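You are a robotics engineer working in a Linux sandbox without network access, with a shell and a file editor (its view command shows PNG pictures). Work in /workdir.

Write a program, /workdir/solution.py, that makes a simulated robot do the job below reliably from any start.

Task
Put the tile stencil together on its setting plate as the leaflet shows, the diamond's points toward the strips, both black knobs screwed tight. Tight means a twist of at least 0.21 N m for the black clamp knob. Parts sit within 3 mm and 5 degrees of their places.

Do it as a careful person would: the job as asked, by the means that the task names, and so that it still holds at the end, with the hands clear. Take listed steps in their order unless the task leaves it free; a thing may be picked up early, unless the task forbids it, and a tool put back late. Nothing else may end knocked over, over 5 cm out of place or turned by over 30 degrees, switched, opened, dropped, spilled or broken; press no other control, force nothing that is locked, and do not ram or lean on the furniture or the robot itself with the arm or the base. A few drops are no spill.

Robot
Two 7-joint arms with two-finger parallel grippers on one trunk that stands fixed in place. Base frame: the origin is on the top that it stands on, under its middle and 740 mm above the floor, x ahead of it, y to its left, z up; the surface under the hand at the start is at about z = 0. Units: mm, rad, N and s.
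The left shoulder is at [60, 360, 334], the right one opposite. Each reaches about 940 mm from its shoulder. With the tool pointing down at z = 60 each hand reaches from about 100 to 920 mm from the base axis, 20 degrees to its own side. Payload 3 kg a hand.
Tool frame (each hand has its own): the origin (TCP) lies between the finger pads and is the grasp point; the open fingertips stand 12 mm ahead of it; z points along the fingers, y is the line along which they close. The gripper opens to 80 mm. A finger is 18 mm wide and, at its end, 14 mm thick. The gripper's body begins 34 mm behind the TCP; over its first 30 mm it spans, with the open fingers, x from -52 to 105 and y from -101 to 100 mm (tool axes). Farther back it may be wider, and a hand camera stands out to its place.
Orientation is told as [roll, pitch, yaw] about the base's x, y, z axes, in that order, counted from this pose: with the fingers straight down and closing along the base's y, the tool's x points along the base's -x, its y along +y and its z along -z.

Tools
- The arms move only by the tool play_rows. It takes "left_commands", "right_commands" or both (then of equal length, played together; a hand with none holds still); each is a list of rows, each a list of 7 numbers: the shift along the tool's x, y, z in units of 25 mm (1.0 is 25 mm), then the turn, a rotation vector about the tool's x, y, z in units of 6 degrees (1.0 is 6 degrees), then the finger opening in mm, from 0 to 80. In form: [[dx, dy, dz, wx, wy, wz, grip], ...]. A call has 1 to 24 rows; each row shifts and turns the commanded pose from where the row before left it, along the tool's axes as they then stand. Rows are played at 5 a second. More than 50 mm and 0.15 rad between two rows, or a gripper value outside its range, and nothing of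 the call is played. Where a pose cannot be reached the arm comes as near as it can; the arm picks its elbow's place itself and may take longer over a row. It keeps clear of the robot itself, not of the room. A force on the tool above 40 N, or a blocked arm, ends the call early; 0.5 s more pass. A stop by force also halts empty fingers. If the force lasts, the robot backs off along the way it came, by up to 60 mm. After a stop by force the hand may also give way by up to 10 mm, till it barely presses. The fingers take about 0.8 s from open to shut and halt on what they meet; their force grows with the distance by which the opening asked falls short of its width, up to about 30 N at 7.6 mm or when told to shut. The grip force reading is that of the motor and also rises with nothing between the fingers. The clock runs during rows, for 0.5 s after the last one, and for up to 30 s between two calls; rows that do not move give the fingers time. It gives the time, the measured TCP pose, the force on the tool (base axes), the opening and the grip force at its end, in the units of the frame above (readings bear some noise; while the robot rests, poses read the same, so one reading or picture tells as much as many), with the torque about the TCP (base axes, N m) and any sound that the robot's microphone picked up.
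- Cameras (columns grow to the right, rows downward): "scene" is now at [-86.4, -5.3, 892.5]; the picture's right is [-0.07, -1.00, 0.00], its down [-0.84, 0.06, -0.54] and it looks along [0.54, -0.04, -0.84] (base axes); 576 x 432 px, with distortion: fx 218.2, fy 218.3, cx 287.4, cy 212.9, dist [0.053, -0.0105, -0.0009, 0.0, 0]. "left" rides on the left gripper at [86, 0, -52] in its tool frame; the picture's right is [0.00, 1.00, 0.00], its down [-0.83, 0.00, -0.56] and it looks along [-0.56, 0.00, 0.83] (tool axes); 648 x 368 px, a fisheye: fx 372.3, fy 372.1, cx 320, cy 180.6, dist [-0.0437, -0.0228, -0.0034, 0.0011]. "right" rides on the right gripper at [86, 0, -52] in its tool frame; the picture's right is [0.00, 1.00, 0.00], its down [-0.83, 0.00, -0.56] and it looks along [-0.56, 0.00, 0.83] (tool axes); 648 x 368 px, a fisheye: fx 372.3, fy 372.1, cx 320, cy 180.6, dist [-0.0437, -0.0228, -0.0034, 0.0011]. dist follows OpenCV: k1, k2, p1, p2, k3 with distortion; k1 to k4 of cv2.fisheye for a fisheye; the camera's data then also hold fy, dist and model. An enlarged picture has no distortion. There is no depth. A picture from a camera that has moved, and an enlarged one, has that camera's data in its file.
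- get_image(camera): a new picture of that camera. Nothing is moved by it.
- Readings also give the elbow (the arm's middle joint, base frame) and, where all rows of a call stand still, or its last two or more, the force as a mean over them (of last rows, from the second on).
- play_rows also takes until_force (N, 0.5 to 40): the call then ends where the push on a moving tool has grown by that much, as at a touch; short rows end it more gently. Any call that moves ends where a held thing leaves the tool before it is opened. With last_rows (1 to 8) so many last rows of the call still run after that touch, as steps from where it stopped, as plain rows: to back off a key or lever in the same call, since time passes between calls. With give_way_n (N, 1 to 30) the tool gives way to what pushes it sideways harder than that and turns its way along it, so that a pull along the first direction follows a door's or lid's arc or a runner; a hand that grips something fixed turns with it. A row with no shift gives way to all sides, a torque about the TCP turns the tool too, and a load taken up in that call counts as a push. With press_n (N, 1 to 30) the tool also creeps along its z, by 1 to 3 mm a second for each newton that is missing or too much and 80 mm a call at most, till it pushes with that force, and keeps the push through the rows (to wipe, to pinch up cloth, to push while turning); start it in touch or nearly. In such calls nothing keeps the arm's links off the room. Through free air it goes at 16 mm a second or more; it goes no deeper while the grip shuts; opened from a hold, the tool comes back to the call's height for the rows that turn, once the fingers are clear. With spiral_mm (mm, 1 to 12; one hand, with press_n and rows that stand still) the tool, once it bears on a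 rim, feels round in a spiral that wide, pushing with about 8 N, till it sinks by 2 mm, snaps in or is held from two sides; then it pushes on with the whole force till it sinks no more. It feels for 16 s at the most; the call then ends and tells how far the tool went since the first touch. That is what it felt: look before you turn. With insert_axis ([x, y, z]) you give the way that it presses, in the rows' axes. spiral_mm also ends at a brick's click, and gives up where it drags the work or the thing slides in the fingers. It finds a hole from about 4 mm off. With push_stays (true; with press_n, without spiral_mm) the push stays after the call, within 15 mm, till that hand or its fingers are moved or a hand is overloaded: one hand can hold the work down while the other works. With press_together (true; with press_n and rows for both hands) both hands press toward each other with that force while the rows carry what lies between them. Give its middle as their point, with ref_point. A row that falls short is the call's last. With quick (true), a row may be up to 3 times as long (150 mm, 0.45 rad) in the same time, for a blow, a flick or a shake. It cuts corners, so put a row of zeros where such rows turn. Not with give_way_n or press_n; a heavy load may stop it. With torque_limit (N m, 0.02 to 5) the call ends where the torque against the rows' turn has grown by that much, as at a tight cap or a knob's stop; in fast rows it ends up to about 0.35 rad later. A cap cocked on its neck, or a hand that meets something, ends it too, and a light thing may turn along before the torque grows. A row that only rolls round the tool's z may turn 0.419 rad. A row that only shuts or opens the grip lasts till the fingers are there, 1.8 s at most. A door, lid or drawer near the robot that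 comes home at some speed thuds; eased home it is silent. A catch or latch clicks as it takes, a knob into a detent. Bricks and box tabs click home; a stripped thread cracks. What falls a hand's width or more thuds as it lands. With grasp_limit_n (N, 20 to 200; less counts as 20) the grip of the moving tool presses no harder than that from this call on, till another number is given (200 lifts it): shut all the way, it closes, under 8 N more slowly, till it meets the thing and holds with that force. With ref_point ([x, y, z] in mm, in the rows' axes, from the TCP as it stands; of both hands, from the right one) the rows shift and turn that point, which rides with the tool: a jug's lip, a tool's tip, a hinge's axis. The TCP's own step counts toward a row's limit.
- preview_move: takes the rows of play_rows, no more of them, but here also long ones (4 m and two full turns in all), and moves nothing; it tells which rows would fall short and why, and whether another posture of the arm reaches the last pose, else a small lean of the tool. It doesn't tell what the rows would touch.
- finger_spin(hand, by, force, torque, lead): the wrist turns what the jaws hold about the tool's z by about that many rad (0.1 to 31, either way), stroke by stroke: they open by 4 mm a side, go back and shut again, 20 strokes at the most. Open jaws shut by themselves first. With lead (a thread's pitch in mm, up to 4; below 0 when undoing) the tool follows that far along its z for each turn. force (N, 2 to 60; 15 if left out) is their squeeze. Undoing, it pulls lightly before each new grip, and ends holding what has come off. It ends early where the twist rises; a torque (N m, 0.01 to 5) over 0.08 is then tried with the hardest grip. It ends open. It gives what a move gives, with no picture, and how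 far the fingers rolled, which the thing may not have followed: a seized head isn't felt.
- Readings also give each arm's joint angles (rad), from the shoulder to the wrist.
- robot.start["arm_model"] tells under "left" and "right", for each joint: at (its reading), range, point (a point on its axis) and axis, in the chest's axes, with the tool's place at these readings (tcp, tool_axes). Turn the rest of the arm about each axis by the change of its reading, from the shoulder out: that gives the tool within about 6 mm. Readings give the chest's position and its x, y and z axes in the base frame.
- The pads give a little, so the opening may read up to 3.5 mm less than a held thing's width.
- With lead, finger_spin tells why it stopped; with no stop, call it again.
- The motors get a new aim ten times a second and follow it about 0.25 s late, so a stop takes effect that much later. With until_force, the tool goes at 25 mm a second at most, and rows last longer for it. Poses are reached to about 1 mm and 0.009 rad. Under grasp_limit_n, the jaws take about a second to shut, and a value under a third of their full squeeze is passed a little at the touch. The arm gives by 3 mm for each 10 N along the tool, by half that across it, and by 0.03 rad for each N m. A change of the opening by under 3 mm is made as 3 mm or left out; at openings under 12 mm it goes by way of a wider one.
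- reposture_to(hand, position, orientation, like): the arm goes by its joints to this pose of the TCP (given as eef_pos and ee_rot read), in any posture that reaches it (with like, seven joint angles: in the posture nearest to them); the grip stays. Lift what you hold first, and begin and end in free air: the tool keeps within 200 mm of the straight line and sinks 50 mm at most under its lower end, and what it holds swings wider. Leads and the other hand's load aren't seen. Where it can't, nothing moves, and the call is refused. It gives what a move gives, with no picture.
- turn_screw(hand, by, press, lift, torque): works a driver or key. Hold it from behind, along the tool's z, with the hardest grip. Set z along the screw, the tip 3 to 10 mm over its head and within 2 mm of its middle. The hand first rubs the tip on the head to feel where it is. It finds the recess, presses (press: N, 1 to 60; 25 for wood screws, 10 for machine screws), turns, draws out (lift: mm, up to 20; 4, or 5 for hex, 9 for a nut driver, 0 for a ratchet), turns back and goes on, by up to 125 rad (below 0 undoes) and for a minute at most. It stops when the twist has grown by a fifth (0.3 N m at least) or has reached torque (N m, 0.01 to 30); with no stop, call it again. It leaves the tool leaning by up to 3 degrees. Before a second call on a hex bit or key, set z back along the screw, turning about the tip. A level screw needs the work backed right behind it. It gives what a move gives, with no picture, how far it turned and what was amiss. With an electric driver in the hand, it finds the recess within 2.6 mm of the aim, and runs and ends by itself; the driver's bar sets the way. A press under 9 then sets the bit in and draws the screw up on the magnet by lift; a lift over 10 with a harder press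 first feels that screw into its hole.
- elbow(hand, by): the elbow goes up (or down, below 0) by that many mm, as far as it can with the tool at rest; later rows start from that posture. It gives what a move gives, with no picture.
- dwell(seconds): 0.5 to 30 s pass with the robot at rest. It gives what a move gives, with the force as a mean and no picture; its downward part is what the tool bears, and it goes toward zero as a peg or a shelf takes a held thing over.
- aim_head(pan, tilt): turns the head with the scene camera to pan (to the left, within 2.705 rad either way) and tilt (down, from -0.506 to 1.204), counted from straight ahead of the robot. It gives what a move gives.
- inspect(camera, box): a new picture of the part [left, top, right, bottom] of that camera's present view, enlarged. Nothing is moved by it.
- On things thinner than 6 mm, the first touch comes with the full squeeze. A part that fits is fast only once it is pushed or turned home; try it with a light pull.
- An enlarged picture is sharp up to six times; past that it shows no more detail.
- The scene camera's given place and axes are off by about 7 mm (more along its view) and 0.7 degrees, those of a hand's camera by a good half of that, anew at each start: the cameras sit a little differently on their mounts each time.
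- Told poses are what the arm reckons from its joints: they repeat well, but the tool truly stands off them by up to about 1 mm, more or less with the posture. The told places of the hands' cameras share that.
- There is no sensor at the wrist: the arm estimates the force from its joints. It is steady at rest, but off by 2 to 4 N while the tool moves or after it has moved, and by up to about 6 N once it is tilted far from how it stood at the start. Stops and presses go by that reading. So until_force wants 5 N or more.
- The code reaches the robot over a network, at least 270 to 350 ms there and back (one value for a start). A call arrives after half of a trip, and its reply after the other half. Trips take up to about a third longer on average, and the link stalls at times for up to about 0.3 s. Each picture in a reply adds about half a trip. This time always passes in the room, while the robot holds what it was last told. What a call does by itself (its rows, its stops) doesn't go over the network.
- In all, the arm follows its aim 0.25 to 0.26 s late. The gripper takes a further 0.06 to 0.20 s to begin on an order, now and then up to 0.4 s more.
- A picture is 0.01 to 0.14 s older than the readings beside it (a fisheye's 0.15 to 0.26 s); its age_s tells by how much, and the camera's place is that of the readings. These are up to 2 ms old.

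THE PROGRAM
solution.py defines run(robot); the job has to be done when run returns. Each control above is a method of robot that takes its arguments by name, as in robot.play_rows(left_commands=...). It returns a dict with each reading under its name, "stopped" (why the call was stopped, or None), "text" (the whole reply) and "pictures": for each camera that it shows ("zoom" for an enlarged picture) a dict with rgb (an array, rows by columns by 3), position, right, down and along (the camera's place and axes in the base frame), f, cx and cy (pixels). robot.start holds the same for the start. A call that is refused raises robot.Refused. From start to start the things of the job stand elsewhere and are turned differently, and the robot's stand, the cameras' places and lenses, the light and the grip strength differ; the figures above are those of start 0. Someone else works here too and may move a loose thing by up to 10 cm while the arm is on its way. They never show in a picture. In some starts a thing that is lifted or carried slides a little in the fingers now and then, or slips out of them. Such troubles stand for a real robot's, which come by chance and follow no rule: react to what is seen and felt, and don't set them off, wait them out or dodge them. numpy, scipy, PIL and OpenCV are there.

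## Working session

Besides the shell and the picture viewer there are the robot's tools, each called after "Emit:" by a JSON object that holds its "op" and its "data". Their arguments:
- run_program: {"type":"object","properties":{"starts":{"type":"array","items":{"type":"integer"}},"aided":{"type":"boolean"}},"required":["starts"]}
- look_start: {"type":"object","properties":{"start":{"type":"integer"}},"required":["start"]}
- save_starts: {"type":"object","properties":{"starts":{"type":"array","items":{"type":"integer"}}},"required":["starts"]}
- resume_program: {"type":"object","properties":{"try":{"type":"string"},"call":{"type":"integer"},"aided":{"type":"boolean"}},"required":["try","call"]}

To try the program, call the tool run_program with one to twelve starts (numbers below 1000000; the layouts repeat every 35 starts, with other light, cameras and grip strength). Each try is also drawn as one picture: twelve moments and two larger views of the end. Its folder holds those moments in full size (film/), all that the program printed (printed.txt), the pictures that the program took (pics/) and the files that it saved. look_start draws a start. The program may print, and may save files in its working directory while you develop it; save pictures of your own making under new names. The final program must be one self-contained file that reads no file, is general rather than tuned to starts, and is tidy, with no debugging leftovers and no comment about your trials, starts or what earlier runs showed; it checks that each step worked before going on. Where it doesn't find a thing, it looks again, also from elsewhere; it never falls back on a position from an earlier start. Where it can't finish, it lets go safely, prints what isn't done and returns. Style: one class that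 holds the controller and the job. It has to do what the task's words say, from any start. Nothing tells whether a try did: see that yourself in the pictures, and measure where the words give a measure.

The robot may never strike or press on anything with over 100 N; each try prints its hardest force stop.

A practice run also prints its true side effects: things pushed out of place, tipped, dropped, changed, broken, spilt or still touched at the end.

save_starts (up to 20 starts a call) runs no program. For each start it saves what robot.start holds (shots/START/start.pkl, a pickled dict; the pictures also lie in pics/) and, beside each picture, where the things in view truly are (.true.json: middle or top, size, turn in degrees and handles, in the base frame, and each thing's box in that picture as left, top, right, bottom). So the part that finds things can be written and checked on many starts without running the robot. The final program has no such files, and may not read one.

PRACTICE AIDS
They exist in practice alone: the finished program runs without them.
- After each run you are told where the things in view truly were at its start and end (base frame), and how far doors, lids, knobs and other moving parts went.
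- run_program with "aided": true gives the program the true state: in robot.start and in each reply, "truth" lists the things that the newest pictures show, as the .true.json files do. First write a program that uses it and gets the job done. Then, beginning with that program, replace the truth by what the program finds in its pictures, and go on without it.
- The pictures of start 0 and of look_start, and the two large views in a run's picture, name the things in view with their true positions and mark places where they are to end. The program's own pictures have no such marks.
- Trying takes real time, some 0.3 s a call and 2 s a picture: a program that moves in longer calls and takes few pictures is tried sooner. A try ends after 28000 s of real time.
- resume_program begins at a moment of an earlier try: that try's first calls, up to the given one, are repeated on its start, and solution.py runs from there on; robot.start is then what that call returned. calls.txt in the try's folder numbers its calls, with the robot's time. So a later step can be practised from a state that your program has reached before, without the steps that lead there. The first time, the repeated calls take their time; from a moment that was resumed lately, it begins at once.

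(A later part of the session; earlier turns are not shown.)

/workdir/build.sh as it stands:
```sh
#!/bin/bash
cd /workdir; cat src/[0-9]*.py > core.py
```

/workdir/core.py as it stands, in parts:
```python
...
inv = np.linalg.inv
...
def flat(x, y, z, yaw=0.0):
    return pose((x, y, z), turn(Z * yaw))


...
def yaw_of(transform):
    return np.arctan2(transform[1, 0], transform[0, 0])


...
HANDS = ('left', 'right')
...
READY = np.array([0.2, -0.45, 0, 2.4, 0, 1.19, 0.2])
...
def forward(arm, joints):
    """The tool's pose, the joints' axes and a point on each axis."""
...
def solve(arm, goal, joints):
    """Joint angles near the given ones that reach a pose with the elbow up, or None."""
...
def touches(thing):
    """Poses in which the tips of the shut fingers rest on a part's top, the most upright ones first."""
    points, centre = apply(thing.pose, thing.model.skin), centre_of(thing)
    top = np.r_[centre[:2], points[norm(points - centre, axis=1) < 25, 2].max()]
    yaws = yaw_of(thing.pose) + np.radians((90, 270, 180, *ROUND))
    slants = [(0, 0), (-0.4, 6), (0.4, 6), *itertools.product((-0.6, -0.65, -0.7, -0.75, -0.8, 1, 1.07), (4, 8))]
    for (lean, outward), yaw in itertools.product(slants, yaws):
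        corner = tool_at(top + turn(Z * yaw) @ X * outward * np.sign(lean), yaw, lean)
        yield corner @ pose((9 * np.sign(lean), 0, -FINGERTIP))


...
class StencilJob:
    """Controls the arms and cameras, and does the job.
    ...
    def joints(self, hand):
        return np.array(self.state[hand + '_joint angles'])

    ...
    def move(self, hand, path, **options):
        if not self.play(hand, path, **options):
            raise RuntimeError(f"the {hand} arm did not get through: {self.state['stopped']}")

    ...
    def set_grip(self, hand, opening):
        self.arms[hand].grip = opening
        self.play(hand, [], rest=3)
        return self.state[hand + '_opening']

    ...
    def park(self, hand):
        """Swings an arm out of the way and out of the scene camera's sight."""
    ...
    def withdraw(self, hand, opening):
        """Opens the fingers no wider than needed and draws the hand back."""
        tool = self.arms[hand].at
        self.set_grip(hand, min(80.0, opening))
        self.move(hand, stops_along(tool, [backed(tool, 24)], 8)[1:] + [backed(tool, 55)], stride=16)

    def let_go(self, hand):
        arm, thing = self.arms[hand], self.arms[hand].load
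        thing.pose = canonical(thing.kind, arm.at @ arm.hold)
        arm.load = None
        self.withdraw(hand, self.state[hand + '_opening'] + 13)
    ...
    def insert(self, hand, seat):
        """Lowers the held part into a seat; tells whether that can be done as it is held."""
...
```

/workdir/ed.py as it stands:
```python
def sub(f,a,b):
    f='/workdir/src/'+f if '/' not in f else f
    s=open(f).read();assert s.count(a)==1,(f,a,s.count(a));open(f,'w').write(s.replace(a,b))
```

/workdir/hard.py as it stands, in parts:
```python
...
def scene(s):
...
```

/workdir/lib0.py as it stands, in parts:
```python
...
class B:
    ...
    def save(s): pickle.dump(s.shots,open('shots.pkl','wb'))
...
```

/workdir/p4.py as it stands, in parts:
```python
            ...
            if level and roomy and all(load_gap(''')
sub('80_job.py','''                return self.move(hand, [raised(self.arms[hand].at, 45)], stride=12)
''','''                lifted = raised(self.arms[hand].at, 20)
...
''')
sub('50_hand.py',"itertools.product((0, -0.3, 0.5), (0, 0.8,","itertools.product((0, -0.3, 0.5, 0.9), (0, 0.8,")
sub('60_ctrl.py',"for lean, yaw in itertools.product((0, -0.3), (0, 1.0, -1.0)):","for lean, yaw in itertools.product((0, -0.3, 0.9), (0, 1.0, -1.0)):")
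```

Emit:
{"op": "resume_program", "data": {"try": "044_start179", "call": 370}}

```text
start 179: the program ran to its end; ended at 784 s after 10 calls; force stops 0; side effects: none; picture: runs/045_start179/film.png
truly, at the start (base frame, mm): setting plate middle [353.0, 150.0, 19.0], turned -90.0 degrees; stencil frame middle [434.0, -206.0, 31.0], turned 172.0 degrees; brass strip middle [248.0, 415.0, 23.0], turned -90.0 degrees; copper strip middle [303.0, 415.0, 23.0], turned -90.0 degrees; brass strip middle [413.0, 415.0, 23.0], turned -90.0 degrees; copper strip middle [358.0, 415.0, 23.0], turned -90.0 degrees; brass ring middle [299.0, 3.0, 23.0], turned -113.0 degrees; brass ring middle [272.0, -96.0, 23.0], turned 50.0 degrees; brass ring middle [178.0, -14.0, 19.0], turned -168.0 degrees; brass ring middle [171.0, -99.0, 18.0], turned -21.0 degrees; copper diamond middle [176.0, -178.0, 18.0], turned -86.0 degrees; stencil handle middle [559.0, 472.0, 25.0], turned -107.0 degrees; black clamp knob middle [262.0, -193.0, 22.0], turned -72.0 degrees; black clamp knob middle [158.0, -262.0, 10.0], turned -134.0 degrees; stencil leaflet middle [635.0, 150.0, 133.0], turned -90.0 degrees; stencil ware board middle [353.0, 150.0, 10.0], turned -90.0 degrees
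truly, at the end (base frame, mm): setting plate middle [353.0, 150.0, 19.0], turned -90.0 degrees; stencil frame middle [353.0, 150.0, 37.0], turned -90.0 degrees; brass strip middle [377.0, 150.0, 29.0], turned 90.0 degrees; copper strip middle [353.0, 126.0, 29.0], turned 180.0 degrees; brass strip middle [329.0, 150.0, 29.0], turned -90.0 degrees; copper strip middle [353.0, 174.0, 29.0], turned 0.0 degrees; brass ring middle [305.0, 102.0, 29.0], turned -53.0 degrees; brass ring middle [401.0, 198.0, 29.0], turned 72.0 degrees; brass ring middle [401.0, 103.0, 29.0], turned 105.0 degrees; brass ring middle [304.0, 199.0, 29.0], turned -49.0 degrees; stencil handle middle [353.0, 151.0, 65.0], turned -90.0 degrees; black clamp knob middle [158.0, -262.0, 10.0], turned -134.0 degrees; stencil ware board middle [353.0, 150.0, 10.0], turned -90.0 degrees; stencil leaflet middle [635.0, 150.0, 133.0], turned -90.0 degrees
stopped the grip shut on nothing |  | [353.5, 238.1, 75.8] [0.01, 0.012, 2.28] [0.028, 0.016, 0.372, 2.971, 0.059, 0.15, -3.663] [141.1, 328.0, 649.0] 8.4 [1.6, 0.3, 2.5] [('fingers rolled', 0.0)]
True
pre up | stopped None | left hand would fall short: row 1, 2, 3 (row 1: joint 7 at its end (1 is at the shoulder); short by 8.0 mm and 0.0 rad; another posture of the arm reaches the last pose) | None None None None None None [('left hand would fall short', 'row 1, 2, 3 (row 1: joint 7 at its end (1 is at the shoulder); short by 8.0 mm and 0.0 rad; another posture of the arm reaches the last pose)')]
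pre up+out | stopped None | left hand would fall short: row 1, 2, 3, 4 (row 1: joint 7 at its end (1 is at the shoulder); short by 6.0 mm and 0.0 rad; another posture of the arm reaches the last pose) | None None None None None None [('left hand would fall short', 'row 1, 2, 3, 4 (row 1: joint 7 at its end (1 is at the shoulder); short by 6.0 mm and 0.0 rad; another posture of the arm reaches the last pose)')]
pre roll+ | stopped None | left hand would fall short: row 1, 2, 3 (row 1: joint 7 at its end (1 is at the shoulder); short by 0.0 mm and 0.105 rad; another posture of the arm reaches the last pose) | None None None None None None [('left hand would fall short', 'row 1, 2, 3 (row 1: joint 7 at its end (1 is at the shoulder); short by 0.0 mm and 0.105 rad; another posture of the arm reaches the last pose)')]
pre roll- | stopped None | every row is in reach | None None None None None None []
open | stopped None |  | [353.4, 238.3, 75.6] [0.01, 0.012, 2.28] [0.028, 0.016, 0.372, 2.971, 0.058, 0.152, -3.662] [141.1, 328.0, 649.0] 40.6 [1.9, 0.5, 2.5] []
up | stopped None |  | [353.4, 238.3, 75.6] [0.01, 0.012, 2.28] [0.028, 0.016, 0.372, 2.971, 0.058, 0.152, -3.662] [141.1, 328.0, 649.0] 40.6 [1.9, 0.8, 2.3] []
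elbow | stopped None |  | [353.5, 238.3, 75.6] [0.01, 0.012, 2.28] [0.028, 0.016, 0.372, 2.971, 0.058, 0.152, -3.662] [141.1, 328.0, 649.0] 40.6 [2.0, 0.4, 2.5] []
up | stopped None |  | [353.5, 238.3, 75.6] [0.01, 0.012, 2.28] [0.028, 0.016, 0.372, 2.971, 0.058, 0.152, -3.662] [141.1, 328.0, 649.0] 40.6 [2.1, 0.6, 2.3] []
up+out | stopped None |  | [353.4, 238.3, 75.6] [0.01, 0.012, 2.28] [0.028, 0.016, 0.372, 2.971, 0.058, 0.152, -3.662] [141.1, 328.0, 649.0] 40.6 [2.0, 0.5, 2.5] []
repost | stopped None |  | [353.4, 237.9, 135.1] [0.009, 0.014, 2.281] [1.166, -0.379, -0.965, 2.953, -0.654, 0.496, -3.175] [93.8, 453.9, 645.0] 40.6 [1.3, -0.3, 0.5] []
```

```bash
cd /workdir && cat > p5.py <<'EOF'
from ed import sub
sub('80_job.py','''        tool = self.arms[hand].at
        self.set_grip(hand, min(80.0, opening))
''','''        tool = self.arms[hand].at
        self.set_grip(hand, min(80.0, opening))
        wrist = self.joints(hand)[6]
        excess = wrist - np.clip(wrist, *(self.arms[hand].limits[6] + (0.25, -0.25)))
        if abs(excess) > 0.22:   # at the end of its range, the wrist blocks every move but rolling back
            tool = tool @ flat(0, 0, 0, excess)
            self.move(hand, [tool])
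''')
sub('50_hand.py','rest on a part\'s top, the most upright ones first."""','rest on a part\'s top, upright or from a slant."""')
EOF
python3 p5.py && ./build.sh && awk 'length>120' core.py; diff old/core_044.py core.py; python3 - <<'EOF'
from hard import *
j=scene(32)
for h in HANDS:
    a=j.arms[h];q=READY.copy();T=forward(a,q)[0];q[6]+=0.2
    print(h,a.limits[6],'tool roll for +0.2 of joint 7:',round(yaw_of(inv(T)@forward(a,q)[0]),3))
EOF
cat > solution.py <<'EOF'
import sys
sys.path.insert(0,'/workdir')
from core import *
def run(robot):
    j=StencilJob(robot);j.arms['right'].parked=True;j.arms['left'].grip=8.4
    for i in range(2):
        j.withdraw('left',40.5);print('withdrawn',j.state['left_eef_pos'],j.joints('left'),flush=True)
    j.park('left');print('parked',j.joints('left'))
EOF
```

```text
846c846
<     """Poses in which the tips of the shut fingers rest on a part's top, the most upright ones first."""
---
>     """Poses in which the tips of the shut fingers rest on a part's top, upright or from a slant."""
1624a1625,1629
>         wrist = self.joints(hand)[6]
>         excess = wrist - np.clip(wrist, *(self.arms[hand].limits[6] + (0.25, -0.25)))
>         if abs(excess) > 0.22:   # at the end of its range, the wrist blocks every move but rolling back
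>             tool = tool @ flat(0, 0, 0, excess)
>             self.move(hand, [tool])
left [-3.65  2.08] tool roll for +0.2 of joint 7: -0.2
right [-3.65  2.08] tool roll for +0.2 of joint 7: 0.2
```

Emit:
{"op": "resume_program", "data": {"try": "044_start179", "call": 370}}

```text
start 179: the program ran to its end; ended at 796 s after 10 calls; force stops 0; side effects: none; picture: runs/046_start179/film.png
truly, at the start (base frame, mm): setting plate middle [353.0, 150.0, 19.0], turned -90.0 degrees; stencil frame middle [434.0, -206.0, 31.0], turned 172.0 degrees; brass strip middle [248.0, 415.0, 23.0], turned -90.0 degrees; copper strip middle [303.0, 415.0, 23.0], turned -90.0 degrees; brass strip middle [413.0, 415.0, 23.0], turned -90.0 degrees; copper strip middle [358.0, 415.0, 23.0], turned -90.0 degrees; brass ring middle [299.0, 3.0, 23.0], turned -113.0 degrees; brass ring middle [272.0, -96.0, 23.0], turned 50.0 degrees; brass ring middle [178.0, -14.0, 19.0], turned -168.0 degrees; brass ring middle [171.0, -99.0, 18.0], turned -21.0 degrees; copper diamond middle [176.0, -178.0, 18.0], turned -86.0 degrees; stencil handle middle [559.0, 472.0, 25.0], turned -107.0 degrees; black clamp knob middle [262.0, -193.0, 22.0], turned -72.0 degrees; black clamp knob middle [158.0, -262.0, 10.0], turned -134.0 degrees; stencil leaflet middle [635.0, 150.0, 133.0], turned -90.0 degrees; stencil ware board middle [353.0, 150.0, 10.0], turned -90.0 degrees
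truly, at the end (base frame, mm): setting plate middle [353.0, 150.0, 19.0], turned -90.0 degrees; stencil frame middle [353.0, 150.0, 37.0], turned -90.0 degrees; brass strip middle [377.0, 150.0, 29.0], turned 90.0 degrees; copper strip middle [353.0, 126.0, 29.0], turned 180.0 degrees; brass strip middle [329.0, 150.0, 29.0], turned -90.0 degrees; copper strip middle [353.0, 174.0, 29.0], turned 0.0 degrees; brass ring middle [305.0, 102.0, 29.0], turned -53.0 degrees; brass ring middle [401.0, 198.0, 29.0], turned 72.0 degrees; brass ring middle [401.0, 103.0, 29.0], turned 105.0 degrees; brass ring middle [304.0, 199.0, 29.0], turned -49.0 degrees; copper diamond middle [352.0, 151.0, 29.0], turned -135.0 degrees; stencil handle middle [353.0, 151.0, 65.0], turned -90.0 degrees; black clamp knob middle [353.0, 238.0, 54.0], turned 63.0 degrees; black clamp knob middle [158.0, -262.0, 10.0], turned -134.0 degrees
withdrawn [352.9, 239.4, 131.2] [ 0.119 -0.251  0.333  2.985  0.253  0.403 -3.529]
withdrawn [353.3, 240.1, 186.3] [ 0.127 -0.473  0.314  2.96   0.264  0.648 -3.541]
parked [-2.246 -0.225 -0.061  0.855 -0.033  2.     0.021]
```

```bash
cd /workdir && cp core.py solution.py
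```

```text
(no output)
```

```bash
cd /workdir && cat > p6.py <<'EOF'
from ed import sub
sub('80_job.py','''        tool = self.arms[hand].at
        self.set_grip(hand, min(80.0, opening))
        wrist = self.joints(hand)[6]
        excess = wrist - np.clip(wrist, *(self.arms[hand].limits[6] + (0.25, -0.25)))
        if abs(excess) > 0.22:   # at the end of its range, the wrist blocks every move but rolling back
            tool = tool @ flat(0, 0, 0, excess)
''','''        arm, tool = self.arms[hand], self.arms[hand].at
        self.set_grip(hand, min(80.0, opening))
        wrist = self.joints(hand)[6]
        relief = np.clip(wrist, *(arm.limits[6] + (0.25, -0.25))) - wrist
        if abs(relief) > 0.22:   # at the end of its range, the wrist blocks every move but rolling back
            tool = tool @ flat(0, 0, 0, relief * np.sign(arm.axes[6] @ arm.tool[:3, 2]))
''')
EOF
python3 p6.py && ./build.sh && awk 'length>120' core.py; diff old/core_044.py core.py; python3 - <<'EOF'
from hard import *
for h in HANDS:
  for q7 in (-3.662,-3.5,0,2.07):
    j=scene(32);a=j.arms[h];q=READY.copy();q[6]=q7;a.at=forward(a,q)[0];j.state[h+'_joint angles']=q;moves=[]
    j.set_grip=lambda *x:0;j.move=lambda hand,path,**k:moves.append(path)
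    j.withdraw(h,40)
    print(h,q7,len(moves),'joint 7 after the first move:',round(solve(a,moves[0][0],q)[6],2) if len(moves)>1 else '-')
EOF
cat > solution.py <<'EOF'
import sys
sys.path.insert(0,'/workdir')
from core import *
def run(robot):
    j=StencilJob(robot);j.arms['right'].parked=True;j.arms['left'].grip=8.4
    for i in range(2):
        j.withdraw('left',40.5);print('withdrawn',j.state['left_eef_pos'],j.joints('left'),flush=True)
    j.park('left');print('parked',j.joints('left'))
EOF
```

```text
846c846
<     """Poses in which the tips of the shut fingers rest on a part's top, the most upright ones first."""
---
>     """Poses in which the tips of the shut fingers rest on a part's top, upright or from a slant."""
1623c1623
<         tool = self.arms[hand].at
---
>         arm, tool = self.arms[hand], self.arms[hand].at
1624a1625,1629
>         wrist = self.joints(hand)[6]
>         relief = np.clip(wrist, *(arm.limits[6] + (0.25, -0.25))) - wrist
>         if abs(relief) > 0.22:   # at the end of its range, the wrist blocks every move but rolling back
>             tool = tool @ flat(0, 0, 0, relief * np.sign(arm.axes[6] @ arm.tool[:3, 2]))
>             self.move(hand, [tool])
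left -3.662 2 joint 7 after the first move: -3.41
left -3.5 1 joint 7 after the first move: -
left 0 1 joint 7 after the first move: -
left 2.07 2 joint 7 after the first move: 1.84
right -3.662 2 joint 7 after the first move: -3.41
right -3.5 1 joint 7 after the first move: -
right 0 1 joint 7 after the first move: -
right 2.07 2 joint 7 after the first move: 1.84
```

Emit:
{"op": "resume_program", "data": {"try": "044_start179", "call": 370}}

```text
start 179: the program ran to its end; ended at 796 s after 10 calls; force stops 0; side effects: none; picture: runs/047_start179/film.png
truly, at the start (base frame, mm): setting plate middle [353.0, 150.0, 19.0], turned -90.0 degrees; stencil frame middle [434.0, -206.0, 31.0], turned 172.0 degrees; brass strip middle [248.0, 415.0, 23.0], turned -90.0 degrees; copper strip middle [303.0, 415.0, 23.0], turned -90.0 degrees; brass strip middle [413.0, 415.0, 23.0], turned -90.0 degrees; copper strip middle [358.0, 415.0, 23.0], turned -90.0 degrees; brass ring middle [299.0, 3.0, 23.0], turned -113.0 degrees; brass ring middle [272.0, -96.0, 23.0], turned 50.0 degrees; brass ring middle [178.0, -14.0, 19.0], turned -168.0 degrees; brass ring middle [171.0, -99.0, 18.0], turned -21.0 degrees; copper diamond middle [176.0, -178.0, 18.0], turned -86.0 degrees; stencil handle middle [559.0, 472.0, 25.0], turned -107.0 degrees; black clamp knob middle [262.0, -193.0, 22.0], turned -72.0 degrees; black clamp knob middle [158.0, -262.0, 10.0], turned -134.0 degrees; stencil leaflet middle [635.0, 150.0, 133.0], turned -90.0 degrees; stencil ware board middle [353.0, 150.0, 10.0], turned -90.0 degrees
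truly, at the end (base frame, mm): setting plate middle [353.0, 150.0, 19.0], turned -90.0 degrees; stencil frame middle [353.0, 150.0, 37.0], turned -90.0 degrees; brass strip middle [377.0, 150.0, 29.0], turned 90.0 degrees; copper strip middle [353.0, 126.0, 29.0], turned 180.0 degrees; brass strip middle [329.0, 150.0, 29.0], turned -90.0 degrees; copper strip middle [353.0, 174.0, 29.0], turned 0.0 degrees; brass ring middle [305.0, 102.0, 29.0], turned -53.0 degrees; brass ring middle [401.0, 198.0, 29.0], turned 72.0 degrees; brass ring middle [401.0, 103.0, 29.0], turned 105.0 degrees; brass ring middle [304.0, 199.0, 29.0], turned -49.0 degrees; copper diamond middle [352.0, 151.0, 29.0], turned -135.0 degrees; stencil handle middle [353.0, 151.0, 65.0], turned -90.0 degrees; black clamp knob middle [353.0, 238.0, 54.0], turned 63.0 degrees; black clamp knob middle [158.0, -262.0, 10.0], turned -134.0 degrees
withdrawn [352.9, 239.4, 131.2] [ 0.119 -0.251  0.333  2.985  0.253  0.403 -3.529]
withdrawn [353.3, 240.1, 186.3] [ 0.127 -0.473  0.314  2.96   0.264  0.648 -3.541]
parked [-2.246 -0.227 -0.063  0.859 -0.033  1.997  0.016]
```

```bash
cd /workdir && cp core.py solution.py && cp core.py old/core_final.py && mkdir -p /tmp/chk && cp solution.py /tmp/chk/ && cd /tmp/chk && python3 -c "import solution; print(solution.run)" && grep -c "" solution.py && grep -n "^class \|sys\.\|open(\|pickle\|truth" solution.py; grep -n "#" solution.py | grep -i -E "start [0-9]|trial|run [0-9]|layout|debug|todo"; cd /workdir; for s in 67 68 63 175 183 187 191 195 199; do echo $s $(grep -c "Not done" runs/044_start$s/printed.txt); done; python3 - <<'EOF'
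from PIL import Image
ims=[Image.open(f'/workdir/runs/044_start{s}/film.png') for s in (67,68,63,175,183,187,191,195,199)]
import glob
out=Image.new('RGB',(1500,1125))
for i,s in enumerate((67,68,63,175,183,187,191,195,199)):
    f=sorted(glob.glob(f'/workdir/runs/044_start{s}/film/*.png'))[-1];im=Image.open(f);w,h=im.size
    out.paste(im.crop((int(w*.27),int(h*.28),int(w*.73),int(h*.74))).resize((500,375),Image.LANCZOS),(i%3*500,i//3*375))
out.save('/workdir/v/ends44.png')
EOF
```

```text
<function run at 0x7f7c52ad7420>
1940
908:class StencilJob:
67 0
68 0
63 0
175 0
183 0
187 0
191 0
195 0
199 0
```

View /workdir/v/ends44.png

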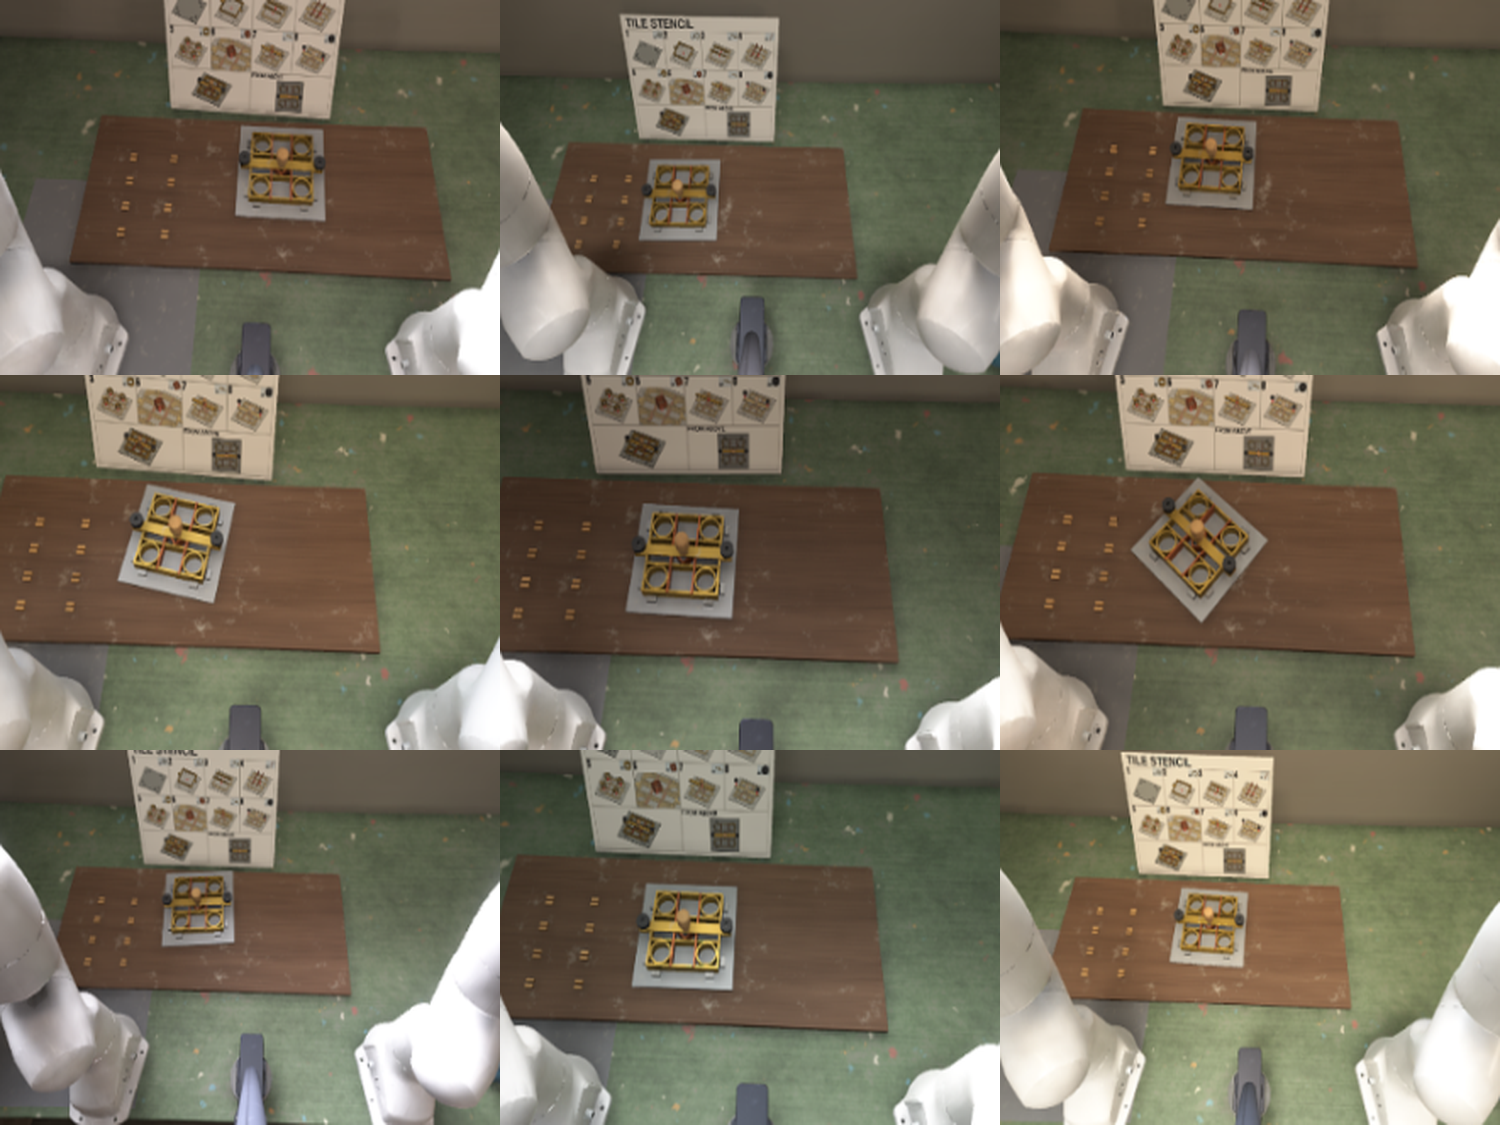

